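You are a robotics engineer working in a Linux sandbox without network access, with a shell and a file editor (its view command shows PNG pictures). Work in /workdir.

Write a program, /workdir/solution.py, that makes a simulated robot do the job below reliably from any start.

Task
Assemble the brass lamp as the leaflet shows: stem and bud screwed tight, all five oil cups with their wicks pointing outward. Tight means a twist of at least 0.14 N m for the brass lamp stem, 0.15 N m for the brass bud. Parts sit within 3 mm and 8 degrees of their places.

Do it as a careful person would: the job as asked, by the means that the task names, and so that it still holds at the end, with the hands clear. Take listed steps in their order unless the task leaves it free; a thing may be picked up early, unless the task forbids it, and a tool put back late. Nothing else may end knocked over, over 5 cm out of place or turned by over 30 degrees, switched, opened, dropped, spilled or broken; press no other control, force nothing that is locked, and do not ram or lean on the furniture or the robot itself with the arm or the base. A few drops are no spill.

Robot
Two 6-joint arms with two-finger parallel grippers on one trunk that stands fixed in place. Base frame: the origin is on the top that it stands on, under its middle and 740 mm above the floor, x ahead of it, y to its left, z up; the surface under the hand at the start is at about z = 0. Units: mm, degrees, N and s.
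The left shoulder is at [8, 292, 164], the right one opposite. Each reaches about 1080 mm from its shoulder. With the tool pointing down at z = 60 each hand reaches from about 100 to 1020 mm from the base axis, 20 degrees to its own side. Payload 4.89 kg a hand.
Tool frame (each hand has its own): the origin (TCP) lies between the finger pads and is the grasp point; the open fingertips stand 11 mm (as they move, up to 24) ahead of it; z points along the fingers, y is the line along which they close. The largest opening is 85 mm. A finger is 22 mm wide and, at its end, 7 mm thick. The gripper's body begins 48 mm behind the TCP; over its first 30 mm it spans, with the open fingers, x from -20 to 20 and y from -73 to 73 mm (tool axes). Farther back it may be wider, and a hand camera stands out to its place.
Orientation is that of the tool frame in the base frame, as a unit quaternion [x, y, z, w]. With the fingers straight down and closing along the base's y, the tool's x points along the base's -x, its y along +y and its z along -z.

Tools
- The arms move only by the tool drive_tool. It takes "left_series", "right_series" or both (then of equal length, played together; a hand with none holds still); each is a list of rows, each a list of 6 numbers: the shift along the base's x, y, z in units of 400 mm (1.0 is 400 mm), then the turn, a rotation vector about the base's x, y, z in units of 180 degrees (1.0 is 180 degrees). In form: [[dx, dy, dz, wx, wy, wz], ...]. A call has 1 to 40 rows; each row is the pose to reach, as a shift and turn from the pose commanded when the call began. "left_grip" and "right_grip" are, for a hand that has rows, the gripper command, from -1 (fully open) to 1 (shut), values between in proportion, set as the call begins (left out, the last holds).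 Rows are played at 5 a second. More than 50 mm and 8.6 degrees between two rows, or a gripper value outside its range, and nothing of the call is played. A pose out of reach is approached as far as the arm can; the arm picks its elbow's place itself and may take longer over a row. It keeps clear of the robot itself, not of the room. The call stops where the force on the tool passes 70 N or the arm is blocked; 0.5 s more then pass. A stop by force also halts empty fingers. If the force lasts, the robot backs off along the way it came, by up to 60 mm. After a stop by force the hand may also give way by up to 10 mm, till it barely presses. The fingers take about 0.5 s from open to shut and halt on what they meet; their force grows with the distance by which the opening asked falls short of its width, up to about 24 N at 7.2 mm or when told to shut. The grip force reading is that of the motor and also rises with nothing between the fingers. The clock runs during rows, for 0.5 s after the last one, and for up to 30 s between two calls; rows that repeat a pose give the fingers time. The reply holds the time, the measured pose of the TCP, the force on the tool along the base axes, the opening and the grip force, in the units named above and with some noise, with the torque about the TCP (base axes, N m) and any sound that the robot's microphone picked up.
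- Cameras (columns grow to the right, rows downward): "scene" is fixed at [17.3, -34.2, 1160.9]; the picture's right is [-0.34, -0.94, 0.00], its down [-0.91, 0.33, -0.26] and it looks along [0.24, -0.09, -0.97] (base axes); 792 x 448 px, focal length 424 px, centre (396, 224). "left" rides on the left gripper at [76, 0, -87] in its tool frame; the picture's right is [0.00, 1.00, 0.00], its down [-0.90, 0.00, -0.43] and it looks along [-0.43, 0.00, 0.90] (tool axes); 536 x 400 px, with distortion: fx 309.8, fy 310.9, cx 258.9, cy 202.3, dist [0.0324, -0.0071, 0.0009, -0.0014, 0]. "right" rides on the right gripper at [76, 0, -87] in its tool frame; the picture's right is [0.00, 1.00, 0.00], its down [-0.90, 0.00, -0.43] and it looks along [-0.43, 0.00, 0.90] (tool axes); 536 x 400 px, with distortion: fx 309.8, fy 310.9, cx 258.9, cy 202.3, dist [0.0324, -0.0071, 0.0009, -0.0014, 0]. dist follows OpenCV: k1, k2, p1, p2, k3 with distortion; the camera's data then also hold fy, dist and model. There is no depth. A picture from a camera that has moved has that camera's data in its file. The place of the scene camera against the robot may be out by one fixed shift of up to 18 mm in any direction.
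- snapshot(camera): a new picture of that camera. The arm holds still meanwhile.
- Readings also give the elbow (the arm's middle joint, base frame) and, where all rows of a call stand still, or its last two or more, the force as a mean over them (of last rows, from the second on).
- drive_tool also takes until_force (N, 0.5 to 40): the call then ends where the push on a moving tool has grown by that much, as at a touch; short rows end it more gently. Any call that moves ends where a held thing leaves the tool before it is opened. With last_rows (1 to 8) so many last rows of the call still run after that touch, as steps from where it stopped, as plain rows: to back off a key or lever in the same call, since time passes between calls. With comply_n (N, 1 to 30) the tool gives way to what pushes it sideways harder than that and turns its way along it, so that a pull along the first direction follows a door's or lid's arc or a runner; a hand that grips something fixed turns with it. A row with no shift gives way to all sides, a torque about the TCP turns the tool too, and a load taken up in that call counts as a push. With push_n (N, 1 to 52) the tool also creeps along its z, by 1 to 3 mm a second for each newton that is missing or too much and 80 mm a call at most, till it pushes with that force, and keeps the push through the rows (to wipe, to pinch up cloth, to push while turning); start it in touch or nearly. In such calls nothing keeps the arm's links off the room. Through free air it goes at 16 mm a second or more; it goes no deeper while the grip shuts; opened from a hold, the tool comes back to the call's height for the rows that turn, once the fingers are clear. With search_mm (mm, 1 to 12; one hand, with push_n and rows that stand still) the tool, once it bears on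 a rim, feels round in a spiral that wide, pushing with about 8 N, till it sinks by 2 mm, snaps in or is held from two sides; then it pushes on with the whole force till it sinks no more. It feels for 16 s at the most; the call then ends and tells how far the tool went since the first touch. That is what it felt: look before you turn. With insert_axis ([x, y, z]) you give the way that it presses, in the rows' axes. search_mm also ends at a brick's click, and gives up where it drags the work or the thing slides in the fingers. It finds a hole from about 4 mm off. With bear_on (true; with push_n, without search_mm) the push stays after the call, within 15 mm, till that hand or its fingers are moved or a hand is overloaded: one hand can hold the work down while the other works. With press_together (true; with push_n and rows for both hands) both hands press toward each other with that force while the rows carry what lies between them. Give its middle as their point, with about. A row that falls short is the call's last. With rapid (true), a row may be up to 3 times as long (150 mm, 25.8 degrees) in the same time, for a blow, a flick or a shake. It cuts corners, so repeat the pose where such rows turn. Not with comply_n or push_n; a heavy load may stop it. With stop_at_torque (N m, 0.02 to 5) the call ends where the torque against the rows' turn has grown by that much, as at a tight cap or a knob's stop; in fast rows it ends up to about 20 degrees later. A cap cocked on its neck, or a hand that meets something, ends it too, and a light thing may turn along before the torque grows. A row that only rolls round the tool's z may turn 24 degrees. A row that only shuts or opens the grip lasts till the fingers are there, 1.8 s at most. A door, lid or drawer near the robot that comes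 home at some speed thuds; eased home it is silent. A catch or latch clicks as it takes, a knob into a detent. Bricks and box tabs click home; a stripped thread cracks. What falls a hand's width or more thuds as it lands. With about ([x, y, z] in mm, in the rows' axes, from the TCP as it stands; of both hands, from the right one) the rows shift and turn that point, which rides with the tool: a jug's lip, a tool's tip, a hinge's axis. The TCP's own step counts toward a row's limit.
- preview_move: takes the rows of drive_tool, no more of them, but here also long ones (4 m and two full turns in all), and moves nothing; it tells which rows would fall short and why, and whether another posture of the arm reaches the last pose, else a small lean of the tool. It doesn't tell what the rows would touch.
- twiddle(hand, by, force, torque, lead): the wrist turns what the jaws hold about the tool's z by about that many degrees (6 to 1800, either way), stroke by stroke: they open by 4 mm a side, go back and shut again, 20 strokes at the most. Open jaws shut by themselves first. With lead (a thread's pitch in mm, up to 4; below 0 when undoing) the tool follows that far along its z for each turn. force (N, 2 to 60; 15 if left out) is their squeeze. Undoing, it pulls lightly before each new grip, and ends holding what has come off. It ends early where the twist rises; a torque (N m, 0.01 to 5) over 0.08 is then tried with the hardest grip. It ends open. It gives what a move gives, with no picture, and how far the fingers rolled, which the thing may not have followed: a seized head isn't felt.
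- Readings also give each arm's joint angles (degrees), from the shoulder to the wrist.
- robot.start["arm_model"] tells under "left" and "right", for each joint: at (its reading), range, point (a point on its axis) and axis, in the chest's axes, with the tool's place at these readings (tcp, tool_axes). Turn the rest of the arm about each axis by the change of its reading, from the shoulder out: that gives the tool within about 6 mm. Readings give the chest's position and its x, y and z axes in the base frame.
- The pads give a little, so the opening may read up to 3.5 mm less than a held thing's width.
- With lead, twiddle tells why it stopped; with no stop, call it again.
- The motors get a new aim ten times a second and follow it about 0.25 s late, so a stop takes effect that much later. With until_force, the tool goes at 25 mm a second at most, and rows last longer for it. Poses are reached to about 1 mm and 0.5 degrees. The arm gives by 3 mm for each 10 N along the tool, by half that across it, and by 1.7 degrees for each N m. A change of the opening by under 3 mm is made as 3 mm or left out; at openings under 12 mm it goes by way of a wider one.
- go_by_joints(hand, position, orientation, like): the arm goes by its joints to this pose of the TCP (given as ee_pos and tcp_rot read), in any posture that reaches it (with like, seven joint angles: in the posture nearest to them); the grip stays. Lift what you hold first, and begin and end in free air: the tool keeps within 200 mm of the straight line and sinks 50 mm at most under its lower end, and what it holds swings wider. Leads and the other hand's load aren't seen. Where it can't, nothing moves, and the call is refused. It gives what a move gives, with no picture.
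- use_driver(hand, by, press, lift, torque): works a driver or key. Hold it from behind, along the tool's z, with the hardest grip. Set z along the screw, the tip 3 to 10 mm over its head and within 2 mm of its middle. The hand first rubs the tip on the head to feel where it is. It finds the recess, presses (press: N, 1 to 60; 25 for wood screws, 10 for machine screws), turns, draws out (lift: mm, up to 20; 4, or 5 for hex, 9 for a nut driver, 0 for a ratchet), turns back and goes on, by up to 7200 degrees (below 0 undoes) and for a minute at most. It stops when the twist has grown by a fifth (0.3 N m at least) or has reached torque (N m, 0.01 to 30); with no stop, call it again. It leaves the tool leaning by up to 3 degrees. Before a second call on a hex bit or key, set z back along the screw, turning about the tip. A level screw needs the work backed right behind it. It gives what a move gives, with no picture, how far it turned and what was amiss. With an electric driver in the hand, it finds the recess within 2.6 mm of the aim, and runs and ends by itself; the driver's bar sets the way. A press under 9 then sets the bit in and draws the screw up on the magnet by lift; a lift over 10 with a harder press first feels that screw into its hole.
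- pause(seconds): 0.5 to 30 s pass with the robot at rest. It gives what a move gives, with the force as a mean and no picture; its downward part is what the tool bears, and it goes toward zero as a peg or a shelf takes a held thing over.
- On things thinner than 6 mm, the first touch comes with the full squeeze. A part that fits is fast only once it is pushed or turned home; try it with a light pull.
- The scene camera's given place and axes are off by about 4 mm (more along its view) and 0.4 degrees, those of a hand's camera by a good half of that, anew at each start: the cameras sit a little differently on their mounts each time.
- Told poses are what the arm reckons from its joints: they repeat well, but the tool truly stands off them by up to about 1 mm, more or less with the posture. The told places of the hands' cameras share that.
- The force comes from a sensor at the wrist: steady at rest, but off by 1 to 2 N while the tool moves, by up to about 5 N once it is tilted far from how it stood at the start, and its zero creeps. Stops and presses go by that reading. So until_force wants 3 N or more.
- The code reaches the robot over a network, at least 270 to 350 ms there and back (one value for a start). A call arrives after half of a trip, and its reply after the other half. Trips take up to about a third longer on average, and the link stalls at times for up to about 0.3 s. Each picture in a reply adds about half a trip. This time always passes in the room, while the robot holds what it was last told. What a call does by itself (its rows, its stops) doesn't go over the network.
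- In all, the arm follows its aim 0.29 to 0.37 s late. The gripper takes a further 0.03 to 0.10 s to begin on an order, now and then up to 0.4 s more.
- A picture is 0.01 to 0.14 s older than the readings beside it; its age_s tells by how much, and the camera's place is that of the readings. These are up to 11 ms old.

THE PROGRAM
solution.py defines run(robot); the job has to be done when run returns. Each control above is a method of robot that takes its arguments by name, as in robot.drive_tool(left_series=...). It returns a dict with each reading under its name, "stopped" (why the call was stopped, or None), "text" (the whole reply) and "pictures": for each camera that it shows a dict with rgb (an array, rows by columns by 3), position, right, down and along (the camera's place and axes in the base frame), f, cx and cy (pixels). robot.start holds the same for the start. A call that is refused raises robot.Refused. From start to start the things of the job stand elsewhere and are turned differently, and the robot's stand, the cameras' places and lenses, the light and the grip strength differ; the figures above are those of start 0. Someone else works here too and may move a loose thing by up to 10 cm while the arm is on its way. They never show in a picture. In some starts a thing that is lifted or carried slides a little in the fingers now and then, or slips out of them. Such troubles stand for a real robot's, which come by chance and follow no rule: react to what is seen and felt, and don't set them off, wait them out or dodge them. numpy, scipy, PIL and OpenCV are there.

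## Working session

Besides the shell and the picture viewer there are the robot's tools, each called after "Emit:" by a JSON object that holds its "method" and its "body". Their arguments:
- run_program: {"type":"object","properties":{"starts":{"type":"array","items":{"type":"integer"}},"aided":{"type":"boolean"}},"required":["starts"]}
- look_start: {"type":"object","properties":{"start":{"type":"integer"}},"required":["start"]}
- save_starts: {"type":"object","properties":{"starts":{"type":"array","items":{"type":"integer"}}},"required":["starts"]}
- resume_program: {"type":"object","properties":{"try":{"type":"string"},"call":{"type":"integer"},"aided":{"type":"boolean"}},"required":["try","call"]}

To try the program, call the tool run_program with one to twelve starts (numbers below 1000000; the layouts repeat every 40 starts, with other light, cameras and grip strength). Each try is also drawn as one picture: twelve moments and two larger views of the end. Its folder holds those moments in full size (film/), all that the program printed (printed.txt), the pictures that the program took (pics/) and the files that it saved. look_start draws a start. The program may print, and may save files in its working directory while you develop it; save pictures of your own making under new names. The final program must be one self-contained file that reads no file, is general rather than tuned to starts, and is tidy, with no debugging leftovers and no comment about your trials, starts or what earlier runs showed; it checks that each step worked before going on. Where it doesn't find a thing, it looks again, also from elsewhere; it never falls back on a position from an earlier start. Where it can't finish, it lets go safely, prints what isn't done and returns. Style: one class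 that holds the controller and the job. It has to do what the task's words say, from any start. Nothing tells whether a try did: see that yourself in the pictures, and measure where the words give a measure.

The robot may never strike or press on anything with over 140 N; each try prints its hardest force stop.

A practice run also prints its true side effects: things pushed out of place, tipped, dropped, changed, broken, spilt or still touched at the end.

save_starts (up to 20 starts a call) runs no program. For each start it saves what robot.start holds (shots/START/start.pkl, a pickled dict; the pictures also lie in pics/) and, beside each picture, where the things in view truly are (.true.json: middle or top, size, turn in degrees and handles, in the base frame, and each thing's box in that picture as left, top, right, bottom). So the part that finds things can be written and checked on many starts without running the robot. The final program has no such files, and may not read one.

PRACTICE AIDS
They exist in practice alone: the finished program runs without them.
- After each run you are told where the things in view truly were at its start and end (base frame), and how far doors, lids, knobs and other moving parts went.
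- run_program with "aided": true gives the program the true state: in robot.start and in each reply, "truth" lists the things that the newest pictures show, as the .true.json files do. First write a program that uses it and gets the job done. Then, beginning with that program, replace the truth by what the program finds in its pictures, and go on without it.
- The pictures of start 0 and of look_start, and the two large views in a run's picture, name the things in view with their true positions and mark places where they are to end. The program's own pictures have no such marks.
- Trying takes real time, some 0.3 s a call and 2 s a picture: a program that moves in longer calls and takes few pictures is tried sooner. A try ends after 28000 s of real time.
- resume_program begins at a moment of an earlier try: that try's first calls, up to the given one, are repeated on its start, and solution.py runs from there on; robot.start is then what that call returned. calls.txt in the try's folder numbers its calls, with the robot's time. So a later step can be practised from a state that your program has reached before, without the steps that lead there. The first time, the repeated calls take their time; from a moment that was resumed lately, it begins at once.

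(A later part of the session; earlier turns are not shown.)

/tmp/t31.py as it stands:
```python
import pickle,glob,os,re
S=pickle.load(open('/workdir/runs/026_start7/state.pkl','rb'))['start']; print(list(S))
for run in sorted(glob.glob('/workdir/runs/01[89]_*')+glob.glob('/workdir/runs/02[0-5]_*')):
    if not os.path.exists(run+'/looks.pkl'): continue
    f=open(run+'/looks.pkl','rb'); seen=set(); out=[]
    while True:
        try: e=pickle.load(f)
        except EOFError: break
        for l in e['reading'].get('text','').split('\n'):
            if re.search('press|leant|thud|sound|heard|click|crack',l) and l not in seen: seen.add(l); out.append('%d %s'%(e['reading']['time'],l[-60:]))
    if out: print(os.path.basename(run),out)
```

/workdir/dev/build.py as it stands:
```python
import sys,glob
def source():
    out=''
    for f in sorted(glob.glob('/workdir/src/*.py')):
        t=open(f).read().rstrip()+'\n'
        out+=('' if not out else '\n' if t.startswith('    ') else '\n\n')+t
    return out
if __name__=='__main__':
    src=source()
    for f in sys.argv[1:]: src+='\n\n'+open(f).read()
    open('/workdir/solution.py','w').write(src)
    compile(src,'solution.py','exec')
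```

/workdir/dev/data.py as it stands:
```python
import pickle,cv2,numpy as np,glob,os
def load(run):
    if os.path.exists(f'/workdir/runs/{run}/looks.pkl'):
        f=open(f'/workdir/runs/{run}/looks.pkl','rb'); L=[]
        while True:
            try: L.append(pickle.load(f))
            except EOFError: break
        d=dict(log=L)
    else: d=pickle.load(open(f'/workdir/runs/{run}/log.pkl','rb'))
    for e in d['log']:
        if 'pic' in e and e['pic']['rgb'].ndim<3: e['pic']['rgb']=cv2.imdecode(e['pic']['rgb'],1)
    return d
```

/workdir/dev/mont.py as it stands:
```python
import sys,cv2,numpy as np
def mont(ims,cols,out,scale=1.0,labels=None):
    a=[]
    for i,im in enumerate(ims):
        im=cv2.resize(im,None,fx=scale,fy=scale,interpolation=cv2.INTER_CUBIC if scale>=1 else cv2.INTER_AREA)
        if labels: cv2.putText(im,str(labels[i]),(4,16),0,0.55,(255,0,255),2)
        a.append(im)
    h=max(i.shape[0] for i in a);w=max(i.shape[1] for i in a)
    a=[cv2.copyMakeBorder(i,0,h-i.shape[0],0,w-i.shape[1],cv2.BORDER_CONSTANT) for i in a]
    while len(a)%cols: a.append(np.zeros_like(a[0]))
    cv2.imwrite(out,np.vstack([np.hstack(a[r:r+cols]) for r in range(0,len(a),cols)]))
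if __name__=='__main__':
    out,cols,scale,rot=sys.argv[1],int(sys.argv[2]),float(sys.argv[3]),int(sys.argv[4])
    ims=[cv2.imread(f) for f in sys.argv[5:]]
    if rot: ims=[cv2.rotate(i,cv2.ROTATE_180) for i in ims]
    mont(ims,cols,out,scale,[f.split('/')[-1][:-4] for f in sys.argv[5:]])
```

```bash
cd /workdir; cat src/d_motion.py
```

```text
# ---------------------------------------------------------------- ways to hold a part

# For each family of grips: the height on the part at which the pads touch, the width there, the openings to come
# with, how far the fingertips may reach past that height, the headings of the jaws with how far their middle lies
# off the part's axis, and how much the family is disliked. A cup is taken across its bowl near the rim, along its
# spout, across its bowl near the bottom (where it lies upside down) or by its pin.
ALL_ROUND = [(angle, 0) for angle in range(0, 360, 15)]
BESIDE_SPOUT = [(angle, 0) for angle, _ in ALL_ROUND if abs(wrap(angle, 180)) <= 45]
GRIP_FAMILIES = {
    "stem": [(66, 30, (48,), (18, 11, 6), ALL_ROUND, 0)],
    "bracket": [(20, 30, (48,), (6, 2), ALL_ROUND, 0)],
    "bud": [(20, 26, (44, 37), (11, 7, 3), ALL_ROUND, 0)],
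    "cup": [(26, 42, (58, 51), (15, 10, 5), BESIDE_SPOUT, 0),
            (26, 51, (66, 60), (15, 10, 5), [(90, -4.5), (270, 4.5)], 12),
            (15, 42, (58, 51), (9, 6), BESIDE_SPOUT, 25),
            (5, 8, (24,), (4,), ALL_ROUND[::2], 40)],
}


@functools.cache
def grips_for(kind):
    """The ways to hold a part, each with the tool's pose in the part's frame."""
    grips, top = [], shape_of(kind).skin[:, 2].max()
    for height, width, openings, bites, headings, dislike in GRIP_FAMILIES[kind]:
        for opening, bite, (angle, aside), pitch in itertools.product(openings, bites, headings, range(-180, 180, 15)):
            pose = turn(Z, angle) @ shift(0, aside, height) @ turn(Y, pitch) @ DOWN
            beside_spout = abs(wrap(angle, 180)) ** 2 / 300 if kind == "cup" and width == 42 else 0
            grips.append(SimpleNamespace(
                pose=pose @ shift(0, 0, bite - fingertip(width)), width=width, opening=opening, pitch=pitch,
                advance=fingertip(width) - fingertip(opening), way=max(bite + top - height + 22, 60),
                cost=dislike + beside_spout + (pitch / 15) ** 2 + bites[0] - bite + openings[0] - opening))
    return grips


def pushes_for(part, move, cost):
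    """The ways to set the shut fingers behind a part that is to make a move, in the form of grips."""
    points, pushes = carry(part.pose, part.shape.points), []
    behind = middle_of(part) * (1, 1, 0) + unit(move) * ((points - middle_of(part)) @ unit(move)).min()
    for gap, height, yaw, tilt in itertools.product((8, 13, 18, 26), (5, 14, 25), range(0, 360, 30), range(-30, 31, 15)):
        tip = shift(behind - gap * unit(move) + (points[:, 2].min() + height) * Z) @ turn(Z, heading(move) + yaw)
        pushes.append(SimpleNamespace(
            pose=invert(part.pose) @ tip @ turn(Y, tilt) @ DOWN @ shift(0, 0, -fingertip(0)), opening=0, advance=0, way=60,
            move=move + (gap - 10) * unit(move), cost=cost + gap / 2 + height + abs(wrap(yaw - 90, 180)) / 15))
    return pushes


# ---------------------------------------------------------------- the job

PARTS = ("stem", "bracket", "bud") + ("cup",) * 5
THREADED, PITCH = ("stem", "bud"), 1.25
RUN_DOWN_TORQUE, FINAL_TORQUE = 0.2, 0.26
# Heights over its seat at which a part stands on the rim, is surely in the hole, and is as deep as it goes unturned.
DEPTHS = {"stem": (11, 8, 5.5), "bracket": (36, 20, 0), "bud": (10, 7.7, 5.5), "cup": (11.4, 8, 0)}
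FEELING = [radius * level(angle)[:2] for radius, angles in
           ((0, [0]), (1.3, (0, 180, 60, 240, 120, 300)), (2.4, range(30, 390, 40))) for angle in angles]

# The qualities of fit that are asked for, and how far things may be from where they are expected.
LIKELY, GOOD, SURE = 0.22, 0.3, 0.4
ON_TABLE, ON_THE_SPOT = np.array([0.1, 0.1, 4, 2, 2, 0.4]), np.array([2, 2, 2, 1, 1, 1])
GRIPPED, SLID = np.array([0.5, 1, 1.5, 1, 0.8, 0.25]), np.array([4, 6, 6, 5, 0.8, 3])
TABLE = (np.arange(-150, 800, 6), np.arange(-800, 800, 6), (10, 20, 30, 42))
OVERVIEW = [(300, 260, 20), (300, -80, 20), (300, -400, 20)]
NOOKS = [(80, -170, 20), (520, -330, 20), (200, -560, 20), (470, 0, 20), (100, 170, 20), (520, 330, 20), (200, 520, 20),
         (-60, -250, 20), (-60, 250, 20)]

WORKSPACE = ((90, -560, -50), (650, 560, 300))
ROBOT_GAP, ROOM_GAP = 42.0, 25.0
END_CAP, LINK_GAPS = 25.0, (20, 20, 25, 22, 20, 10)
TIGHT = (1.5, 5.0)
PARKED = np.array([0.0, -5.0, 52.0, 47.0, 90.0, 0.0])
SWINGS = (0.0, 60.0)
# Ever wider sideways shifts for the first and the last leg of a route.
DETOURS = np.random.default_rng(0).normal(size=(90, 2, 2)) * 190 * np.linspace(0, 1, 90)[:, None, None] ** 0.4


class LampAssembler:
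    """Drives the two arms, keeps track of what stands on the table and assembles the lamp."""

    def __init__(self, robot):
        self.robot = robot
        self.reading = robot.start
        self.scenery, self.loose, self.lamp, self.tight_heading = [], [], None, None
        self.active, self.swing = HANDS[0], 0
        self.arms = {}
        for hand in HANDS:
            base = np.add(robot.start["chest position"], robot.start["arm_model"][hand]["point"][0])
            self.arms[hand] = SimpleNamespace(
                side=-np.sign(base[1]), base=base, grip=None, gripped=None, held=None, mishaps=[],
                mount=invert(self.tool(hand)) @ camera_pose(robot.start["pictures"][hand]), correction=np.eye(4), slack=3.0)

    # ------------------------------------------------------------ readings and plain moves

    def tool(self, hand):
        pose = shift(self.reading[hand + "_ee_pos"])
        pose[:3, :3] = Rotation.from_quat(self.reading[hand + "_tcp_rot"]).as_matrix()
        return pose

    def joints(self, hand):
        return np.delete(self.reading[hand + "_joint angles"], 2)

    def opening(self, hand):
        return self.reading[hand + "_opening"]

    def force(self, hand):
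        return np.array(self.reading[hand + "_contact_force"])

    def play(self, hand, poses, opening=None, **options):
        """One call of drive_tool; tells whether the hand got to the last pose."""
        start = self.tool(hand)
        options[hand + "_series"] = [[*((pose[:3, 3] - start[:3, 3]) / 400), *(rotation_between(start, pose) / 180)]
                                     for pose in poses]
        if opening is not None:
            options[hand + "_grip"] = float(np.clip(1 - 2 * opening / FULL_OPENING, -1, 1))
        self.reading = self.robot.drive_tool(**options)
        end = self.tool(hand)
        return (not self.reading["stopped"] and length(end[:3, 3] - poses[-1][:3, 3]) < 4
                and length(rotation_between(end, poses[-1])) < 2.5)

    def follow(self, hand, poses, **options):
        """Plays poses, and the way between them, in as many calls as they need."""
        poses = list(poses)
        while poses:
            start = self.tool(hand)
            poses[:1] = self.line(start, poses[0], 49)
            count = len(list(itertools.takewhile(lambda pose: length(rotation_between(start, pose)) < 165, poses[:40])))
            if not self.play(hand, poses[:count], **options):
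                return False
            poses = poses[count:]
        return True

    @staticmethod
    def line(start, end, step=45.0):
        count = max(length(end[:3, 3] - start[:3, 3]) / step, length(rotation_between(start, end)) / 8, 1)
        return [blend(start, end, share) for share in np.linspace(0, 1, int(np.ceil(count)) + 1)[1:]]

    def slide(self, hand, goal, step, **options):
        """Moves a hand along a straight line, by a step each row."""
        return self.follow(hand, self.line(self.tool(hand), goal, step) + [goal], **options)

    def set_jaws(self, hand, opening):
        self.play(hand, [self.tool(hand)] * 3, opening)

    # ------------------------------------------------------------ keeping clear

    def things(self, but=None):
        return [thing for thing in self.scenery + self.loose + [self.lamp] if thing and thing is not but]

    def room_distance(self, points, but=None):
        """The distance from points to the table, the wall behind it and the things on it, exact up to 100 mm."""
        wall = max([thing.pose[0, 3] + LEAFLET_DEPTH + 45 for thing in self.scenery if thing.kind == "leaflet"] + [700])
        distance = np.minimum(points[..., 2], wall - points[..., 0])
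        for thing in self.things(but):
            near = length(points - middle_of(thing)) < thing.shape.size + 100
            distance[near] = np.minimum(distance[near], thing_distance(thing, points[near]))
        return distance

    def room_gap(self, hand, joints, opening, held=None, but=None):
        """For each posture, how far the arm, the gripper and its load stay from everything in the room."""
        at = arm_points(self.arms[hand], joints)
        points = gripper_points(round(opening))
        if held:
            points = np.vstack([points, carry(held.pose, held.shape.points[::2])])
        gap = self.room_distance(carry(at.tool, points), but).min(1)
        links = arm_links(at)[3:]
        centres = np.stack([np.linspace(start - END_CAP * unit(end - start), end, 9, axis=1) for start, end, _ in links], 1)
        radii = np.add([radius for _, _, radius in links], LINK_GAPS)
        return np.minimum(gap, (self.room_distance(centres, but).min(2) - radii).min(1))

    def robot_gap(self, hand, joints, opening, other_joints):
        """For each posture, how far the arm stays from its own root, the mast and the other arm."""
        at, other = arm_points(self.arms[hand], joints), arm_points(self.arms[OTHER[hand]], other_joints)
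        links, counts = arm_links(at), (3, 8, 3, 8, 3, 3, 3)
        wide, half = 45 + 0.12 * opening, opening / 2
        balls = np.array([(0, 0, -65, 35), (0, wide, -60, 20), (0, -wide, -60, 20), (80, 0, -100, 30),
                          (0, half, -15, 18), (0, -half, -15, 18), (0, half, 10, 12), (0, -half, 10, 12)])
        centres = np.concatenate([np.linspace(start, end, count, axis=1) for (start, end, _), count in zip(links[2:], counts)]
                                 + [carry(at.tool, balls[:, :3])], 1)
        radii = np.hstack([np.repeat([radius for _, _, radius in links[2:]], counts), balls[:, 3]])
        other_hand = [(*carry(other.tool[0], ends), 30) for ends in
                      ([(0, 45, -60), (0, 45, 10)], [(0, -45, -60), (0, -45, 10)], [(0, 0, -100), (80, 0, -100)])]
        gaps = [(capsule_distance(centres, *link) - radii).min(1) for link in MAST + arm_links(other) + other_hand]
        gaps += [(capsule_distance(centres[:, -17:], start[:, None], end[:, None], radius) - radii[-17:]).min(1)
                 for start, end, radius in links[:4]]
        return np.min(gaps, 0)

    def strain(self, hand, tools, opening, room, held=None, but=None):
        """How awkward each tool pose is, for each swing of the other arm; infinite where it can't be taken.

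        Room is the least and the comfortable distance from the things around.
        """
        tools = np.reshape(tools, (-1, 4, 4))
        joints, good = arm_joints(self.arms[hand], tools)
        strain = np.full((len(SWINGS), len(tools)), np.inf)
        if good.any():
            gap = self.room_gap(hand, joints[good], opening, held, but)
            strain[:, good] = np.where(gap < room[0], np.inf, 15 * np.maximum(room[1] - gap, 0) / np.ptp(room))
            good = np.isfinite(strain[0])
        for k, swing in enumerate(SWINGS if good.any() else ()):
            gap = self.robot_gap(hand, joints[good], opening, self.parked(swing))
            strain[k, good] += np.where(gap < 18, np.inf, (np.maximum(52 - gap, 0) / 3) ** 2) + 8 * bool(swing)
        for pose in self.arms[hand].mishaps:
            apart = length(tools[:, :3, 3] - pose[:3, 3]) / 40 + length((tools - pose)[:, :3, :3].reshape(-1, 9))
            strain += 60 * np.exp(-2 * apart ** 2)
        excess = joints[:, 0] / 2 - 25, np.abs(joints[:, 4] - 90) - 55, np.abs(joints[:, 5]) - 135
        return strain + np.maximum(excess, 0).sum(0)

    def route(self, hand, goal, opening):
        """Tool poses that lead to the goal by the joints, over or round whatever is in the way, or None."""
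        start, routes = self.tool(hand), [(-np.inf, None)]
        low, high = sorted((start[2, 3], goal[2, 3]))
        heights = [min(high, 230), 0] + [height for height in (150, 210, 270, 340, 430, 540) if height > low + 20]
        for asides, height in itertools.product(DETOURS, heights):
            ends = [shift(aside, max(height - pose[2, 3], 0)) @ pose for pose, aside in zip((start, goal), asides)]
            postures, reached = arm_joints(self.arms[hand], ends)
            if reached.all() or not (height or asides.any()):
                corners = [start, ends[0], *self.joint_line(hand, *postures), ends[1], goal]
                poses = [pose for a, b in zip(corners, corners[1:]) if not np.allclose(a, b) for pose in self.line(a, b, 49)]
                routes.append((self.route_margin(hand, [start, *poses, goal], opening), poses + [goal]))
                if routes[-1][0] >= 0:
                    break
        margin, poses = max(routes, key=lambda entry: entry[0])
        return poses if margin > -10 else None

    def joint_line(self, hand, first, last):
        """The tool's poses, a row apart, between two postures."""
        fine = arm_points(self.arms[hand], np.linspace(first, last, 120)).tool
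        turned = np.degrees(Rotation.from_matrix(fine[1:, :3, :3] @ fine[:-1, :3, :3].transpose(0, 2, 1)).magnitude())
        rows = np.cumsum(np.maximum(length(np.diff(fine[:, :3, 3], axis=0)) / 42, turned / 7.2))
        return fine[np.searchsorted(rows, np.linspace(0, rows[-1], int(rows[-1]) + 2)[1:-1]) + 1]

    def route_margin(self, hand, poses, opening):
        """How much room a route has to spare; near its ends it may be as tight as the poses it joins."""
        dense = np.array([pose for a, b in zip(poses, poses[1:]) for pose in (a, blend(a, b, 0.5))])
        joints, reached = arm_joints(self.arms[hand], dense)
        if not reached[2:].all():
            return -np.inf
        room = self.room_gap(hand, joints, opening, self.arms[hand].held)
        robot = self.robot_gap(hand, joints, opening, self.joints(OTHER[hand]))
        from_start, to_goal = (length(dense[:, :2, 3] - dense[end, :2, 3]) for end in (0, -1))
        spare = room - np.minimum(ROOM_GAP, np.minimum(room[0] + from_start / 4, room[-1] + to_goal / 4) - 1)
        robot -= np.minimum(ROBOT_GAP, np.minimum(robot[0] + from_start / 8, robot[-1] + to_goal / 8) - 4)
        return min(np.where(room < 8, 10 * spare, spare).min(), robot.min())

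    def travel(self, hand, goal, opening=None):
        """Moves a hand through free air; tells whether it got there, and remembers the goal if it didn't."""
        poses = self.route(hand, goal, max(opening or 0, self.opening(hand)))
        if poses and self.follow(hand, poses, opening=opening):
            return True
        self.arms[hand].mishaps.append(goal)
        return False

    @staticmethod
    def parked(swing):
        return PARKED + (swing, 0, 0, 0, 0, 0)

    def is_parked(self, hand, swing):
        return np.abs(self.joints(hand) - self.parked(swing))[:5].max() < 4

    def park(self, hand, swing=0.0):
        """Raises an arm out of the other's way, swung toward the middle by so many degrees."""
        for _ in range(3):
            joints = self.parked(swing)
            joints[5] = np.clip(self.joints(hand)[5], -100, 100)
            if self.is_parked(hand, swing) or self.travel(hand, arm_points(self.arms[hand], joints).tool[0]):
                return True
            self.slide(hand, shift(0, 0, 30) @ self.tool(hand) @ shift(0, 0, -30), 5, until_force=10)
        return False

    def visit(self, hand, swing, goal, opening):
        """Takes a hand to a pose after the other arm has made room, with one of the SWINGS."""
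        other = OTHER[hand]
        if not self.is_parked(other, SWINGS[swing]):
            if not (self.park(self.active) and self.park(OTHER[self.active]) and self.park(other, SWINGS[swing])):
                return False
        self.active, self.swing = hand, swing
        return self.travel(hand, goal, opening)
```

```bash
cd /workdir; head -c 29000 src/e_job.py
```

```text
    # ------------------------------------------------------------ looking

    def look(self, hand):
        """A view from a hand's camera, with the robot's own parts masked."""
        arm, other = self.arms[hand], OTHER[hand]
        picture = self.robot.snapshot(camera=hand)["pictures"][hand]
        view = make_view(picture, camera_pose(picture) @ arm.correction, arm.slack)
        view.arm, view.tool = arm, camera_pose(picture) @ invert(arm.mount)
        links = (MAST + arm_links(arm_points(arm, self.joints(hand)))[:6]
                 + arm_links(arm_points(self.arms[other], self.joints(other))))
        hide(view, [carry(view.tool, block) for block in finger_blocks(self.opening(hand))]
             + [np.vstack([start + radius * BALL, end + radius * BALL]) for start, end, radius in links])
        return view

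    def outlooks(self, hand, spot, distance, dips, but):
        """Tool poses from which a hand's camera sees a spot: their bearings, postures and costs for each swing."""
        arm, sights, tools = self.arms[hand], grid(distance * np.array([1, 1.35]), range(0, 360, 20), dips), []
        for reach, bearing, dip in sights:
            camera = shift(spot) @ turn(Z, bearing + 90) @ turn(X, 90 + dip) @ shift(0, 0, -reach) @ turn(X, -8)
            tools.append(camera @ invert(arm.mount))
        tools = np.array(tools)
        joints = arm_joints(arm, tools)[0]
        probes = spot + np.array([0 * X, X, -X, Y, -Y]) * distance / 12
        rays = np.linspace(probes, carry(tools, [arm.mount[:3, 3]]), 24, axis=2)[:, :, 2:]
        blocked = self.room_distance(rays, but) < 3
        for start, end, radius in (MAST + arm_links(arm_points(arm, joints))[:6]
                                   + arm_links(arm_points(self.arms[OTHER[hand]], self.parked(0)))[:4]):
            blocked |= capsule_distance(rays, start.reshape(-1, 1, 1, 3), end.reshape(-1, 1, 1, 3), radius) < 10
        costs = 60 * blocked.any(2).mean(1) + 40 * (sights[:, 0] / distance - 1) + np.abs(sights[:, 2] - dips[0]) / 3
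        return SimpleNamespace(hand=hand, tools=tools, joints=joints, bearings=sights[:, 1],
                               costs=costs + self.strain(hand, tools, FULL_OPENING, (20, 35)))

    def look_round(self, spot, distance, count, dips=(58, 70, 45, 32), hands=HANDS, but=None):
        """Views of a spot from several sides."""
        choices, views = [self.outlooks(hand, np.array(spot, float), distance, dips, but) for hand in hands], []
        for _ in range(count + 4):
            costs = np.array([choice.costs + 14 * (choice.hand != self.active)
                              + (np.abs(choice.joints - self.joints(choice.hand)) * (1, 1, 1, 1, 1, 0.6)).max(1) / 15
                              for choice in choices])
            which, swing, index = np.unravel_index(costs.argmin(), costs.shape)
            if len(views) == count or np.isinf(costs.min()):
                break
            choice = choices[which]
            if self.visit(choice.hand, swing, choice.tools[index], FULL_OPENING):
                views.append(self.look(choice.hand))
            for other in choices:
                apart = np.abs(wrap(other.bearings - choice.bearings[index]))
                other.costs += np.maximum(60 - apart, 0) + np.maximum(min(320 / count, 120) - apart, 0) / 4
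        return views

    def locate_lamp(self, views):
        """Updates the lamp's pose, also if it has been moved; tells whether the views show it."""
        lamp = track(self.lamp, views, ON_TABLE, 2)
        if lamp.quality < GOOD:
            moved = find_lamp(lamp.kind, views, lamp.pose[:3, 3], 120)
            lamp = moved if moved.quality > 1.25 * lamp.quality else lamp
        if lamp.quality > LIKELY:
            self.lamp = make_thing(lamp.kind, lamp.pose)
        return lamp.quality > LIKELY

    def calibrate(self, hand):
        """Finds how a camera really sits on its hand, from views of the foot from four sides."""
        arm = self.arms[hand]
        for _ in range(3):
            views = self.look_round(middle_of(self.lamp), 250, 4, (70, 58), (hand,))
            if len(views) > 2 and self.locate_lamp(views):
                foot = fit(self.lamp, [altered(view, slack=0.5) for view in views], (0.1, 0.1, 1, 30, 30, 0.1),
                           (6, 5, 4, 3, 2, 2, 1.5, 1, 1, 1), shift(self.lamp.pose[:2, 3], 0), (0.2, 0.2, 0.2, 3, 3, 3))
                if foot.quality > GOOD:
                    self.lamp, arm.correction, arm.slack = make_thing(foot.kind, foot.pose), foot.mount_error, 0.5
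                    return

    def unmounted(self):
        """The kinds of the parts that are still to go on the lamp, in their order."""
        mounted = [kind for kind, _ in self.lamp.kind] if self.lamp else []
        return [kind for k, kind in enumerate(PARTS) if PARTS[:k].count(kind) >= mounted.count(kind)]

    def unfound(self):
        found = [part.kind for part in self.loose]
        return [kind for kind in dict.fromkeys(self.unmounted()) if found.count(kind) < self.unmounted().count(kind)]

    def take_stock(self, views):
        """Forgets the loose parts that the views show to be gone, and looks for new ones on the table and on the lamp."""
        self.loose = [part for part in self.loose if brass_share(part, views) > 0.5]
        self.discover(views, TABLE, (-2, 26))
        if self.unfound():
            seat = SEAT_HEIGHTS[self.unfound()[0]]
            above = (*(self.lamp.pose[:2, 3:] + np.arange(-96, 97, 6)), seat + np.array([-5, 10, 25, 40]))
            self.discover(views, above, (seat - 25, seat + 30))

    def discover(self, views, axes, floors):
        """Recognises the missing parts that show within a grid."""
        tried = []
        while self.unfound() and len(tried) < 20:
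            shown = [screened(view, self.things()) for view in views]
            spots = [spot for spot in brass_spots(shown, axes) if all(length(spot - old) > 12 for old in tried)]
            if not spots:
                break
            for spot in spots:
                near = best_views(shown, spot)
                if len(near) > 1 and self.unfound() and all(thing_distance(part, spot) > 12 for part in self.loose):
                    part = max((recognise(kind, near, spot, max(14, 0.4 * shape_of(kind).size), floors)
                                for kind in self.unfound()), key=lambda thing: thing.evidence)
                    if part.evidence > (10 if part.quality > GOOD else 20):
                        self.loose.append(make_thing(part.kind, part.pose))
            tried += spots

    def survey(self, dips):
        """Looks the whole table over from high up; tells whether the lamp's foot is there."""
        views = [screened(view, []) for spot in OVERVIEW for view in self.look_round(spot, 500, 2, dips)]
        lamps = (find_lamp(self.lamp.kind if self.lamp else (("foot", 0),), best_views(views, spot), spot, 50)
                 for spot in brass_spots(views, TABLE)[:3] if best_views(views, spot))
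        lamp = next((lamp for lamp in lamps if lamp.quality > LIKELY), None)
        if lamp:
            self.lamp = make_thing(lamp.kind, lamp.pose)
            for hand in (self.active, OTHER[self.active]):
                if self.arms[hand].slack > 1:
                    self.calibrate(hand)
            for view in views:
                view.pose, view.slack = view.tool @ view.arm.mount @ view.arm.correction, view.arm.slack + 0.7
            self.scenery = find_flat("board", views, 2) + find_flat("leaflet", views, 1)
            self.take_stock(views)
        return lamp is not None

    def look_about(self, spot):
        """Looks for parts round a spot on the table."""
        views = self.look_round(spot, 330, 3, (50, 35, 65))
        if views and length(spot - self.lamp.pose[:3, 3]) < 200:
            self.locate_lamp(views)
        if views:
            self.take_stock(views)

    def forget(self, part):
        self.loose = [other for other in self.loose if other is not part]

    def examine(self, part):
        """A part's pose from two close views, or None; a weak fit counts only where it bears out what was thought."""
        middle, floor = middle_of(part), carry(part.pose, part.shape.points)[:, 2].min()
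        views = self.look_round(middle, 150 + 0.8 * part.shape.size, 2, but=part)
        if len(views) < 2:
            return None
        if length((middle - self.lamp.pose[:3, 3])[:2]) < 100:
            self.locate_lamp([screened(view, [part]) for view in views])
        views = [screened(view, self.things(part), part) for view in views]
        seen = recognise(part.kind, views, middle, 14, (max(floor - 12, -2), floor + 10), part)
        expected = length(middle_of(seen) - middle) < 10 and length(seen.pose[:3, 2] - part.pose[:3, 2]) < 0.2
        if seen.quality > (LIKELY if expected else GOOD):
            return make_thing(seen.kind, seen.pose)
        for view in views:
            view.arm.mishaps.append(view.tool)
        return None

    def find(self, kind):
        """A loose part of a kind, freshly examined; where it is missing, the search widens step by step."""
        places = [None] + NOOKS + [None]
        for _ in range(len(places) + 8):
            part = next((part for part in self.loose if part.kind == kind), None)
            if part:
                seen = self.examine(part)
                self.forget(part)
                if seen:
                    self.loose.insert(0, seen)
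                    return seen
                self.look_about(middle_of(part) * (1, 1, 0.25) + 20 * Z)
            elif not places:
                break
            elif spot := places.pop(0):
                self.look_about(spot)
            else:
                self.survey((60, 72) if places else (50, 80))
        return None

    # ------------------------------------------------------------ planning

    def lamp_seats(self, held):
        """The poses in which a held part may go on the lamp."""
        if held.kind == "cup":
            return [self.lamp.pose @ seat_of("cup", socket) for socket in range(5) if ("cup", socket) not in self.lamp.kind]
        yaws = range(-180, 180, 72 if held.kind == "bracket" else 30)
        return [shift(self.lamp.pose[:2, 3], SEAT_HEIGHTS[held.kind]) @ turn(Z, yaw) for yaw in yaws]

    def table_seats(self, held):
        """Poses on free parts of the table, as near to upright as the grip on a held part allows."""
        spots, grip = grid(range(170, 440, 30), range(-330, 331, 30), [15]), invert(held.pose)
        free = np.min([thing_distance(thing, spots) for thing in self.things()], 0)
        spots = spots[np.argsort(length(spots - (300, 0, 0)) / 20 - np.minimum(free, held.shape.size + 45))[:3]]
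        pitch = lean(grip @ DOWN)
        attitude = turn(unit(np.cross(Z, grip[:3, 2])), max(pitch - np.clip(pitch / 2, 50, 62), 0))
        attitude[2, 3] = -carry(attitude, held.shape.points)[:, 2].min()
        return [shift(spot[:2], 0) @ turn(Z, yaw) @ attitude for spot in spots for yaw in range(0, 360, 45)]

    def seat_strain(self, hand, grip, tools):
        """How awkward it is, for each swing, to come down to each tool pose, let go and draw back."""
        ways = [tools @ shift(0, 0, grip.advance), tools @ shift(0, 0, -25), tools @ shift(0, 0, -grip.way),
                shift(0, 0, 25) @ tools, shift(0, 0, 75) @ tools]
        return self.strain(hand, ways, grip.opening, TIGHT).reshape(len(SWINGS), len(ways), -1).max(1)

    def plan(self, part, grips, seats_for=None, limit=np.inf):
        """The easiest way to take hold of a part and to bring it to one of the seats, or None."""
        tools = part.pose @ np.array([grip.pose for grip in grips])
        tilts, options = lean(tools @ DOWN), []
        for hand in HANDS:
            joints, good = arm_joints(self.arms[hand], tools)
            costs = (tilts / 15) ** 2 + np.abs(joints[:, 5]) / 40 + 5 * (hand != self.active) + [grip.cost for grip in grips]
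            options += [(costs[k], k, hand) for k in np.flatnonzero(good & (tilts < 68))]
        best = SimpleNamespace(cost=limit, hand=None)
        for cost, k, hand in sorted(options):
            if cost >= best.cost - 3:
                break
            grip = grips[k]
            way = np.array([tools[k] @ shift(0, 0, z) for z in (grip.advance, -12, -25, -40, -grip.way)])
            fingers = carry(way, gripper_points(grip.opening))
            if fingers[..., 2].min() < TIGHT[0] or thing_distance(part, fingers).min() < (1 if grip.opening else 3):
                continue
            onward = [shift(0, 0, 20) @ way[3]] if grip.opening else [shift(grip.move * share) @ way[0] for share in (0.3, 0.6, 1)]
            costs = cost + self.strain(hand, [*way, *onward], grip.opening, TIGHT, but=part).max(1)
            if seats_for and costs.min() < best.cost:
                seats = np.array(seats_for(make_thing(part.kind, invert(grip.pose))))
                costs = costs + self.seat_strain(hand, grip, seats @ grip.pose).min(1)
            if costs.min() < best.cost:
                best = SimpleNamespace(cost=costs.min(), hand=hand, swing=costs.argmin(), grip=grip, seats_for=seats_for)
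        return best if best.hand else None

    def choose_seat(self, hand, seats_for):
        """The seat that is easiest for the part as it is really held, or None."""
        arm = self.arms[hand]
        if not self.still_holds(hand):
            return None
        seats = np.array(seats_for(arm.held))
        tools = seats @ invert(arm.held.pose)
        costs = self.seat_strain(hand, arm.grip, tools)[self.swing] + length(arm_joints(arm, tools)[0] - self.joints(hand)) / 30
        return seats[costs.argmin()] if np.isfinite(costs.min()) else None

    def ways_out(self, part):
        """The short moves along the table that a part is free to make, each with how cramped it leaves the part."""
        directions = np.array([level(angle) for angle in range(0, 360, 15)])
        moves = directions * (55 if part.kind == "cup" else 30)
        points = carry(part.pose, part.shape.points[::3]) + 4 * Z
        free = self.room_distance(points + np.linspace(moves / 3, moves, 3)[:, :, None], part).min((0, 2)) > 0.5
        halo = (points[::2, None] + 20 * directions[::4]).reshape(-1, 3)
        costs = -12 * np.minimum(self.room_distance(halo + moves[:, None], part), 15).mean(1)
        for link in MAST + [link for arm in self.arms.values() for link in arm_links(arm_points(arm, PARKED))[:2]]:
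            costs -= np.minimum(capsule_distance(middle_of(part) + moves, *link), 130)
        astray = np.maximum(box_distance(middle_of(part) + moves, *WORKSPACE), 0)
        free &= astray <= max(box_distance(middle_of(part), *WORKSPACE), 0)
        costs += 2 * astray
        return [(moves[k], costs[k] - costs.min()) for k in np.argsort(costs) if free[k]]

    # ------------------------------------------------------------ handling

    def reach_for(self, part, plan, doubt):
        """Brings the open jaws round a part, after a last look at it; tells whether they got there."""
        hand, grip = plan.hand, plan.grip
        if not self.visit(hand, plan.swing, part.pose @ grip.pose @ shift(0, 0, -grip.way), grip.opening):
            return False
        self.arms[hand].grip = grip
        view = screened(self.look(hand), [thing for thing in self.things() if length(middle_of(thing) - middle_of(part)) > 8])
        seen = fit(part, [view], doubt, expected=part.pose)
        goal = (seen if seen.quality > LIKELY else part).pose @ grip.pose
        if seen.quality > LIKELY:
            if self.follow(hand, [goal @ shift(0, 0, -grip.way)] * 2) and self.slide(hand, goal, 4, until_force=6):
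                return True
            self.slide(hand, goal @ shift(0, 0, -grip.way), 10)
        self.arms[hand].mishaps.append(goal)
        return False

    def note_released(self, hand):
        """Counts the part that a hand held as loose again, where it was last."""
        arm = self.arms[hand]
        self.loose.insert(0, make_thing(arm.held.kind, self.tool(hand) @ arm.held.pose))
        arm.held = None

    def still_holds(self, hand):
        if self.arms[hand].held and self.opening(hand) < 3:
            self.note_released(hand)
        return self.arms[hand].held is not None

    def let_go(self, hand):
        """Opens the jaws and draws back."""
        grip = self.arms[hand].grip
        if self.arms[hand].held:
            self.note_released(hand)
        self.set_jaws(hand, grip.opening)
        self.slide(hand, self.tool(hand) @ shift(0, 0, -grip.way), 12)

    def track_held(self, hand, view):
        """Updates how the part sits in the jaws; tells whether the view shows that.

        One picture says little about the distance along the line of sight, so that is kept unless the part has slid.
        """
        arm = self.arms[hand]
        sight = middle_of(arm.gripped) - arm.mount[:3, 3]
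        frame = turn(Y, heading(sight[[2, 0]]))
        view = screened(view, [self.lamp], make_thing(arm.held.kind, view.tool @ arm.held.pose))
        view = altered(view, pose=invert(view.tool @ frame) @ view.pose, slack=0.1)
        gripped = make_thing(arm.gripped.kind, invert(frame) @ arm.gripped.pose)
        held = fit(gripped, [view], GRIPPED, (2, 1.5, 1, 1, 1, 1), gripped.pose)
        if held.quality < SURE:
            slid = track(gripped, [view], SLID, 8)
            if slid.quality > GOOD and slid.evidence > 1.5 * max(held.evidence, 0) + 10:
                held, arm.gripped = slid, make_thing(slid.kind, frame @ slid.pose)
        if held.quality > LIKELY:
            arm.held = make_thing(held.kind, frame @ held.pose)
        return held.quality > LIKELY

    def pick(self, part, plan):
        """Grips a part and lifts it off; tells whether it is in the jaws."""
        hand, arm = plan.hand, self.arms[plan.hand]
        if not self.reach_for(part, plan, ON_THE_SPOT):
            return False
        self.set_jaws(hand, 0)
        tool = self.tool(hand)
        if -5 < self.opening(hand) - plan.grip.width < 3:
            self.forget(part)
            arm.held = arm.gripped = make_thing(part.kind, invert(plan.grip.pose))
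            self.slide(hand, shift(0, 0, 18 if lean(part.pose) < 15 else 5) @ tool, 3, until_force=12)
            if not self.reading["stopped"]:
                self.slide(hand, self.tool(hand) @ shift(0, 0, -45), 5, until_force=12)
            if not self.still_holds(hand) or not self.reading["stopped"]:
                return self.still_holds(hand)
            self.slide(hand, tool, 2, until_force=5)
        arm.mishaps.append(tool)
        self.let_go(hand)
        return False

    def push(self, part):
        """Pushes a part into the open with the shut fingers; tells whether there was a way to."""
        best = SimpleNamespace(cost=np.inf, grip=None)
        for move, cost in self.ways_out(part)[:8]:
            best = self.plan(part, pushes_for(part, move, cost), None, best.cost) or best
        if best.grip and self.reach_for(part, best, ON_THE_SPOT):
            self.arms[best.hand].mishaps.append(self.tool(best.hand))
            self.slide(best.hand, shift(best.grip.move) @ self.tool(best.hand), 3, until_force=6)
            self.slide(best.hand, shift(-4 * unit(best.grip.move)) @ self.tool(best.hand), 3)
            self.let_go(best.hand)
            self.forget(part)
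            self.look_about(middle_of(part) + best.grip.move)
        return best.grip is not None

    def sight_seat(self, hand, seat):
        """From one picture, the tool pose that puts the held part on the lamp's seat nearest to a given one, or None."""
        view = self.look(hand)
        if not self.track_held(hand, view):
            return None
        held = self.arms[hand].held
        view = screened(view, [make_thing(held.kind, view.tool @ held.pose)])
        before = self.lamp.pose
        if not self.locate_lamp([view]):
            return None
        seat = shift(self.lamp.pose[:3, 3] - before[:3, 3]) @ seat
        seat = min(self.lamp_seats(held), key=lambda other: length((other - seat)[:3].ravel()))
        return seat @ invert(held.pose)

    def insert(self, hand, goal):
        """Lowers the held part by feel; tells whether it went in.

        Where it meets a rim it tries again close by: first the way that the rim pushes it, then round the lowest touch.
        """
        rim, entered, home = DEPTHS[self.arms[hand].held.kind]
        offsets, heights, free = list(FEELING), [], None
        for _ in range(len(FEELING) + 4):
            offset, above = offsets.pop(0), (heights or [rim])[-1] + 4
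            raised = shift(self.tool(hand)[:2, 3] - goal[:2, 3], above) @ goal
            self.follow(hand, self.line(self.tool(hand), raised, 6) + [shift(offset, above) @ goal] * 2)
            free, pushes = self.force(hand) if free is None else free, sum(height < entered for height in heights)
            if self.still_holds(hand):
                self.slide(hand, shift(offset, -3) @ goal, 1.5, until_force=4 + 2 * pushes)
            *here, height = self.tool(hand)[:3, 3] - goal[:3, 3]
            aside = (self.force(hand) - free)[:2]
            if height < entered or length(aside) > 1.2:
                offsets.insert(0, offset + 0.6 * aside / max(length(aside), 1.5))
            elif height < min(heights, default=rim - 1) - 0.7:
                offsets = [here + step for step in FEELING]
            heights.append(height)
            if not (self.still_holds(hand) and offsets and home + 2 < height < rim + 3 and pushes + (height < entered) < 3):
                break
        return self.still_holds(hand) and height < entered

    def put_on_lamp(self, hand):
        """Carries the held part to the lamp and sets it in its seat; tells whether the hand is empty."""
        arm = self.arms[hand]
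        for _ in range(3):
            seat = self.choose_seat(hand, self.lamp_seats)
            if seat is None:
                break
            clear = self.lamp.shape.skin[:, 2].max() + 18 - seat[2, 3]
            if not self.travel(hand, shift(0, 0, clear) @ seat @ invert(arm.held.pose)):
                continue
            goal = self.sight_seat(hand, seat) if self.still_holds(hand) else None
            if goal is None or length((goal - self.tool(hand))[:2, 3]) > 15:
                continue
            rim = DEPTHS[arm.held.kind][0]
            if self.slide(hand, shift(0, 0, clear) @ goal, 5) and self.slide(hand, shift(0, 0, rim + 12) @ goal, 5, until_force=6):
                goal = self.sight_seat(hand, seat)
                if goal is not None and self.insert(hand, goal):
                    self.let_go(hand)
                    break
            self.slide(hand, shift(0, 0, 45) @ self.tool(hand), 6)
        return not self.still_holds(hand)

    def put_down(self, hand):
        """Sets the held part on a free part of the table, or else on what is below it."""
        arm = self.arms[hand]
        for _ in range(3):
            seat = self.choose_seat(hand, self.table_seats)
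            if seat is None or self.travel(hand, shift(0, 0, 45) @ seat @ invert(arm.held.pose)):
                break
        if self.still_holds(hand):
            height = carry(self.tool(hand) @ arm.held.pose, arm.held.shape.points)[:, 2].min()
            self.slide(hand, shift(0, 0, -height - 5) @ self.tool(hand), 2, until_force=4)
            self.let_go(hand)

    def bring(self, part):
        """Takes a part to the lamp or, where no grip allows that, to a better place and attitude on the table.

        Tells whether anything could be tried.
        """
        grips = grips_for(part.kind)
        plan = self.plan(part, grips, self.lamp_seats, 120)
        if not plan or plan.cost > 70:
            plan = self.plan(part, grips, self.table_seats, plan.cost - 30 if plan else np.inf) or plan
        if (not plan or plan.cost - plan.grip.cost > 85) and middle_of(part)[2] < 60 and self.push(part):
            return True
        if plan and self.pick(part, plan):
            self.track_held(plan.hand, self.look(plan.hand))
            if plan.seats_for == self.table_seats or not self.put_on_lamp(plan.hand):
                self.put_down(plan.hand)
        return plan is not None

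    def twiddle(self, hand, angle, torque):
        """Turns what is between the jaws; tells whether the twist rose to the torque."""
        self.reading = self.robot.twiddle(hand=hand, by=angle, force=20, torque=torque, lead=np.copysign(PITCH, angle))
        return "twist" in (self.reading["stopped"] or "")

    def screw(self, part, undo):
        """Screws down a part that stands on its thread, or undoes one that is cocked; tells whether it came tight."""
        upright = make_thing(part.kind, shift(self.lamp.pose[:2, 3], part.pose[2, 3]))
        known = self.loose
        self.loose = [upright if other is part else other for other in known]
        plan = self.plan(upright, [grip for grip in grips_for(part.kind) if grip.pitch == 0])
        tight = False
        if plan and self.reach_for(upright, plan, (0.1, 0.1, 1, 0.7, 0.7, 1)):
            if undo:
                self.twiddle(plan.hand, -900, 2 * FINAL_TORQUE)
            elif tight := any(self.twiddle(plan.hand, 900, RUN_DOWN_TORQUE) for _ in range(3)):
                self.twiddle(plan.hand, 90, FINAL_TORQUE)
            self.let_go(plan.hand)
        self.loose = known
        return tight

    # ------------------------------------------------------------ the steps

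    def misfit(self, part):
        """For the nearest free seat: its socket, and how far the part is aside, above and turned from it."""
        sockets = [k for k in range(5 if part.kind == "cup" else 1) if (part.kind, k) not in self.lamp.kind]
        offsets = {k: invert(self.lamp.pose @ seat_of(part.kind, k)) @ part.pose for k in sockets}
        socket = min(sockets, key=lambda k: length(offsets[k][:3, 3]))
        offset = offsets[socket]
        turned = length(rotation_between(np.eye(4), offset)) if part.kind == "cup" else lean(offset)
        return SimpleNamespace(socket=socket, aside=length(offset[:2, 3]), above=offset[2, 3], turned=turned)

    def mount(self, kind):
        """Puts one more part on the lamp, looking after each move at what came of it; tells whether it sits."""
        turns, tight = 0, kind not in THREADED
        for attempt in range(1, 20):
            part = self.find(kind)
            if not part:
                break
            off = self.misfit(part)
            if off.aside < 2.5 and abs(off.above) < 2 and off.turned < 5 and tight:
                yaw = heading((part if kind == "bracket" else self.lamp).pose[:3, 0])
                self.lamp = make_thing(self.lamp.kind + ((kind, off.socket),), shift(self.lamp.pose[:3, 3]) @ turn(Z, yaw))
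                self.tight_heading = yaw if kind == "bud" else self.tight_heading
                self.loose = sorted(self.loose[1:], key=lambda other: length(middle_of(other) - self.lamp.pose[:3, 3]))
                return True
            if kind in THREADED and off.aside < 4 and off.above < DEPTHS[kind][1] + 1 and off.turned < 10 and turns < 3:
                tight, turns = self.screw(part, undo=tight), turns + 1
            else:
                turns, tight = 0, kind not in THREADED
                if not self.bring(part):
                    self.loose.append(self.loose.pop(0))
                if attempt % 7 == 0:
                    self.park(self.active)
                    self.loose = []
        return False

    def inspect(self):
        """Looks the finished lamp over; what no longer sits right or may have been turned loose counts as loose again."""
        views = self.look_round(self.lamp.pose[:3, 3] + 140 * Z, 240, 3)
        if not views or not self.locate_lamp(views):
            return
        for place in self.lamp.kind:
            seat = self.lamp.pose @ seat_of(*place)
            part, wrong = make_thing(place[0], seat), False
            if part.kind == "bud":
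                wrong = wrap(heading(seat[:3, 0]) - self.tight_heading, SPINS["bracket"]) > 2
            elif part.kind == "cup":
                part = track(part, views, (3, 3, 8, 2, 2, 2))
                wrong = (part.quality < LIKELY or length((part.pose - seat)[:3, 3]) > 3
                         or length(rotation_between(seat, part.pose)) > 6.5)
            if wrong:
                self.lamp = make_thing(tuple(other for other in self.lamp.kind if other != place), self.lamp.pose)
                self.loose.insert(0, make_thing(part.kind, part.pose))

    def assemble(self):
        for hand in HANDS:
            self.slide(hand, shift(0, 0, max(400 - self.tool(hand)[2, 3], 0)) @ self.tool(hand), 45)
        if not any(self.survey(dips) for dips in ((72, 60), (60, 72), (50, 80))):
            return
        for _ in range(3):
            if not all(map(self.mount, self.unmounted())):
                return
            self.inspect()
      
```

```bash
cd /workdir; tail -c +29001 src/e_job.py
```

```text
      if not self.unmounted():
                return

    def finish(self):
        """Leaves the hands empty and clear, and says what isn't done."""
        if self.unmounted():
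            print("Not done; still to go on the lamp:", ", ".join(self.unmounted()))
        else:
            print("The lamp is assembled.")
        self.put_down(self.active)
        for hand in (self.active, OTHER[self.active]):
            self.park(hand)


def run(robot):
    assembler = LampAssembler(robot)
    try:
        assembler.assemble()
    except robot.Refused as refusal:
        print("The robot refused a move:", refusal)
    assembler.finish()
```

```bash
cd /workdir; for s in 40 41 44 45 46 50 51; do echo == $s; python3 dev/brief.py 027_start$s | grep -E "= None|False|push|table_seats|touch .* .* " | grep -v -E "plan: (None|push)|look_about = |calibrate|inspect|choose_seat: None$" | cut -c1-170 | head -14; tail -4 runs/027_start$s/printed.txt | cut -c1-200; done; sed -i "s#glob.glob('/workdir/runs/01\[89\]_\*')+glob.glob('/workdir/runs/02\[0-5\]_\*')#glob.glob('/workdir/runs/'+sys.argv[1]+'_*')#; s/import pickle,glob,os,re/import pickle,glob,os,re,sys/; /state.pkl/d" /tmp/t31.py; cp /tmp/t31.py dev/presses.py; python3 dev/presses.py 027; ls runs/027_start40 runs/027_start40/film
```

```text
== 40
434 track_held = False
437 track_held = False
440 track_held = False
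440 put_on_lamp = False
The lamp is assembled.
cpu 129 s, 560 MB, 94 looks
== 41
411 insert = True  touch 181.4 181.3 180.7 182.8 184.1 182.1 ..8
652 examine = None
704 reach_for = False  touch 90.6
704 pick = False
722 reach_for = False  touch 90.2
722 pick = False
730 plan: plan(left sw0 cost 40 pitch 45 w42 op58 table_seats)
835 insert = True  touch 174.1 172.0 172.4 173.3 163.3
1040 insert = True  touch 170.9 172.1 161.1
The lamp is assembled.
cpu 144 s, 534 MB, 108 looks
== 44
389 play (left, [6]) = False | [273.0, 73.2, 214.3] F [0.2, -0.9, -0.5] op 48.5
478 insert = True  touch 190.1 189.7 190.2 190.3 190.3 190.2 ..7
874 track_held = False
905 insert = True  touch 173.8 173.7 166.7
The lamp is assembled.
cpu 127 s, 541 MB, 87 looks
== 45
180 insert = True  touch 118.1 117.9 117.8 111.9
451 track_held = False
454 track_held = False
456 track_held = False
456 put_on_lamp = False
967 examine = None
996 plan: plan(left sw0 cost 152 pitch 150 w42 op58 table_seats)
1052 examine = None  touch 36.8
1152 insert = True  touch 173.7 173.9 171.9 171.6
The lamp is assembled.
cpu 145 s, 551 MB, 108 looks
== 46
426 track_held = False
733 insert = True  touch 171.3 172.8 161.9
The lamp is assembled.
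cpu 126 s, 538 MB, 88 looks
== 50
342 play (left, [7]) = False | [359.4, 213.4, 75.6] F [1.3, 0.4, 0.0] op 0.0 e tool; the commanded pose is now the measured one
342 pick = False
719 insert = False  touch 187.6
733 insert = False  touch 187.8
748 insert = False  touch 187.8
750 put_on_lamp = False
982 examine = None
The lamp is assembled.
cpu 142 s, 543 MB, 105 looks
== 51
The lamp is assembled.
cpu 120 s, 544 MB, 87 looks
runs/027_start40:
calls.txt
film
film.png
looks.pkl
pics
printed.txt
solution.py
trace.txt

runs/027_start40/film:
00_0s.png
01_28s.png
02_52s.png
03_90s.png
04_156s.png
05_195s.png
06_345s.png
07_410s.png
08_511s.png
09_708s.png
10_833s.png
11_1027s.png
```

```bash
cd /workdir; python3 dev/brief.py 027_start40 405 520 | cut -c1-190; echo; python3 dev/brief.py 027_start45 425 520 | cut -c1-190; echo; python3 dev/brief.py 027_start50 670 830 | cut -c1-190; cat dev/lib.py
```

```text
410 examine = bud[213.3 348.4 19.5] L0.0 Y-1.9 <err [1.3 -0.6 -0.5]>
410 plan: plan(left sw0 cost 9 pitch 30 w26 op44 lamp_seats)
434 track_held = False
434 sight_seat: None
437 track_held = False
437 sight_seat: None
440 track_held = False
440 sight_seat: None
440 put_on_lamp = False
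470 examine = bud[410.7 0.9 -0.3] L0.0 Y-2.3 <err [0.7 -1.1 -0.3]>  touch 31.0
470 plan: plan(left sw0 cost 2 pitch 0 w26 op44 lamp_seats)
500 insert = True  touch 184.7
511 examine = bud[278.9 54.4 151.3] L0.0 Y-5.8 <err [0.9 -0.6 -0.7]>
511 misfit: socket 0 aside 0.5 above 4.4 turned 0.2
511 plan: plan(left sw0 cost 0 pitch 0 w26 op44 )

425 examine = bud[211.1 406.3 19.3] L0.0 Y-9.1 <err [-1.9 -0.7 -0.7]>
425 plan: plan(left sw0 cost 11 pitch 30 w26 op44 lamp_seats)
451 track_held = False
451 sight_seat: None
454 track_held = False
454 sight_seat: None
456 track_held = False
456 sight_seat: None
456 put_on_lamp = False
486 examine = bud[168.5 -0.6 -0.3] L0.0 Y3.6 <err [-1.5 -0.6 -0.3]>  touch 30.1
486 plan: plan(left sw0 cost 4 pitch 0 w26 op44 lamp_seats)
520 insert = True  touch 187.4

681 examine = cup[331.9 -344.6 8.8] L0.0 Y-179.8 <err [1.4 0.4 -0.2] 0>
681 plan: plan(left sw0 cost 12 pitch 0 w42 op58 lamp_seats)
719 insert = False  touch 187.6
733 insert = False  touch 187.8
748 insert = False  touch 187.8
750 put_on_lamp = False
769 examine = cup[201.2 -3.6 -0.1] L0.0 Y91.8 <err [2. -0.1 -0.1] -0>  touch 46.7
769 plan: plan(left sw0 cost 3 pitch 0 w42 op58 lamp_seats)
808 insert = True  touch 165.2
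820 examine = cup[289.7 -50.5 130. ] L0.0 Y109.0 <err [1.3 -0.2 0. ] 0>
820 misfit: socket 1 aside 0.5 above -0.1 turned 0.3
import os; os.environ['OMP_NUM_THREADS']=os.environ['OPENBLAS_NUM_THREADS']='1'
import sys,glob,time,pickle
sys.path.insert(0,'/workdir/dev')
import build; open('/tmp/lamp_src.py','w').write(build.source()); exec(compile(build.source(),'/tmp/lamp_src.py','exec'))
from data import load
from mont import mont
exec(open('/workdir/dev/truth.py').read().split('class Dev')[0])
np.set_printoptions(precision=2,suppress=True,linewidth=170)
def tool_of(e):
    r=e['reading'];h=e['cam']; p=shift(r[h+'_ee_pos']); p[:3,:3]=Rotation.from_quat(r[h+'_tcp_rot']).as_matrix(); return p
ARMS={h:SimpleNamespace(side=-np.sign(y),base=np.array([60.1,y,163.9])) for h,y in(('left',420),('right',-420))}
def view_of(e,corr=None):
    v=make_view(e['pic'],camera_pose(e['pic'])@(np.eye(4) if corr is None else corr),3 if corr is None else 0.5); v.raw=e['pic']['rgb']
    tool=camera_pose(e['pic'])@invert(e['mount']); v.tool=tool
    links=list(MAST)
    for h in HANDS:
        l=arm_links(arm_points(ARMS[h],np.delete(e['reading'][h+'_joint angles'],2)))
        links+=l[:6] if h==e['cam'] else l
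    hide(v,[carry(tool,b) for b in finger_blocks(e['reading'][e['cam']+'_opening'])]+[np.vstack([a+r*BALL,b+r*BALL]) for a,b,r in links])
    return v
def truths(e,kind): return [from_truth(t) for t in e['truth'] if t['name'].endswith(kind) and 'foot_top_z' in t]
def overlay(v,things,others=(),half=None,out=420,centre=None):
    c,d=project(v,middle_of(things[0]) if centre is None else centre)
    half=half or things[0].shape.size*1.15
    s=out/2/(half*v.lens[0,0]/d)
    M=np.array([[s,0,out/2-s*c[0]],[0,s,out/2-s*c[1]]])
    im=cv2.warpAffine(np.clip(v.rgb[...,::-1],0,255).astype(np.uint8),M,(out,out),flags=cv2.INTER_CUBIC)
    hid=cv2.warpAffine(v.hidden,M,(out,out)); im[hid>0]=im[hid>0]*0.7+np.array([60,0,0])
    for t in things:
        E=visible_edges(v,t); o=E[:,-1]
        p=project(v,carry(t.pose,E[:,:3]))[0]*s+M[:,2]
        for q,k in zip(p,o): cv2.circle(im,tuple(np.round(q*16).astype(int)),16,(255,0,0) if k else (0,0,255),-1,cv2.LINE_AA,4)
    return im
def pose_str(t): return 'xyz %s lean %.1f yaw %.1f q %.2f'%(np.round(t.pose[:3,3],1),lean(t.pose),heading(t.pose[:3,0]),getattr(t,'quality',-1))
def rectify(v,origin,right,ur,vr,s=12,grid=5,up=Z):
    u=np.arange(ur[0],ur[1],1/s); w=np.arange(vr[1],vr[0],-1/s)
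    P=np.asarray(origin,float)+u[None,:,None]*right+w[:,None,None]*up
    px=project(v,P)[0].astype(np.float32)
    im=cv2.remap(np.clip(v.rgb[...,::-1],0,255).astype(np.uint8),px,None,cv2.INTER_CUBIC)
    for a in range(int(np.ceil(ur[0]/grid))*grid,int(ur[1])+1,grid):
        x=int((a-ur[0])*s); cv2.putText(im,str(a),(x-6,12),0,0.4,(200,0,0),1)
        for b in range(int(np.ceil(vr[0]/grid))*grid,int(vr[1])+1,grid):
            y=int((vr[1]-b)*s); cv2.circle(im,(x,y),1,(255,0,0),-1)
    for b in range(int(np.ceil(vr[0]/grid))*grid,int(vr[1])+1,grid): cv2.putText(im,str(b),(0,int((vr[1]-b)*s)+4),0,0.4,(200,0,0),1)
    return im
def state_of(e):
    """An assembler with the state logged at a look."""
    c=LampAssembler.__new__(LampAssembler); c.reading=e['reading']; c.active=e["cam"]; c.swing=0
    mk=lambda t: t and make_thing(*t)
    c.lamp=mk(e['lamp']); c.loose=[mk(t) for t in e['loose']]; c.scenery=[mk(t) for t in e['scenery']]
    c.arms={h:altered(ARMS[h],mishaps=[],grip=None,gripped=mk(e["held"]) if h==e["cam"] else None,held=mk(e["held"]) if h==e["cam"] else None,correction=e['corr'],slack=e['slack'],mount=e['mount']) for h in HANDS}
    return c
```

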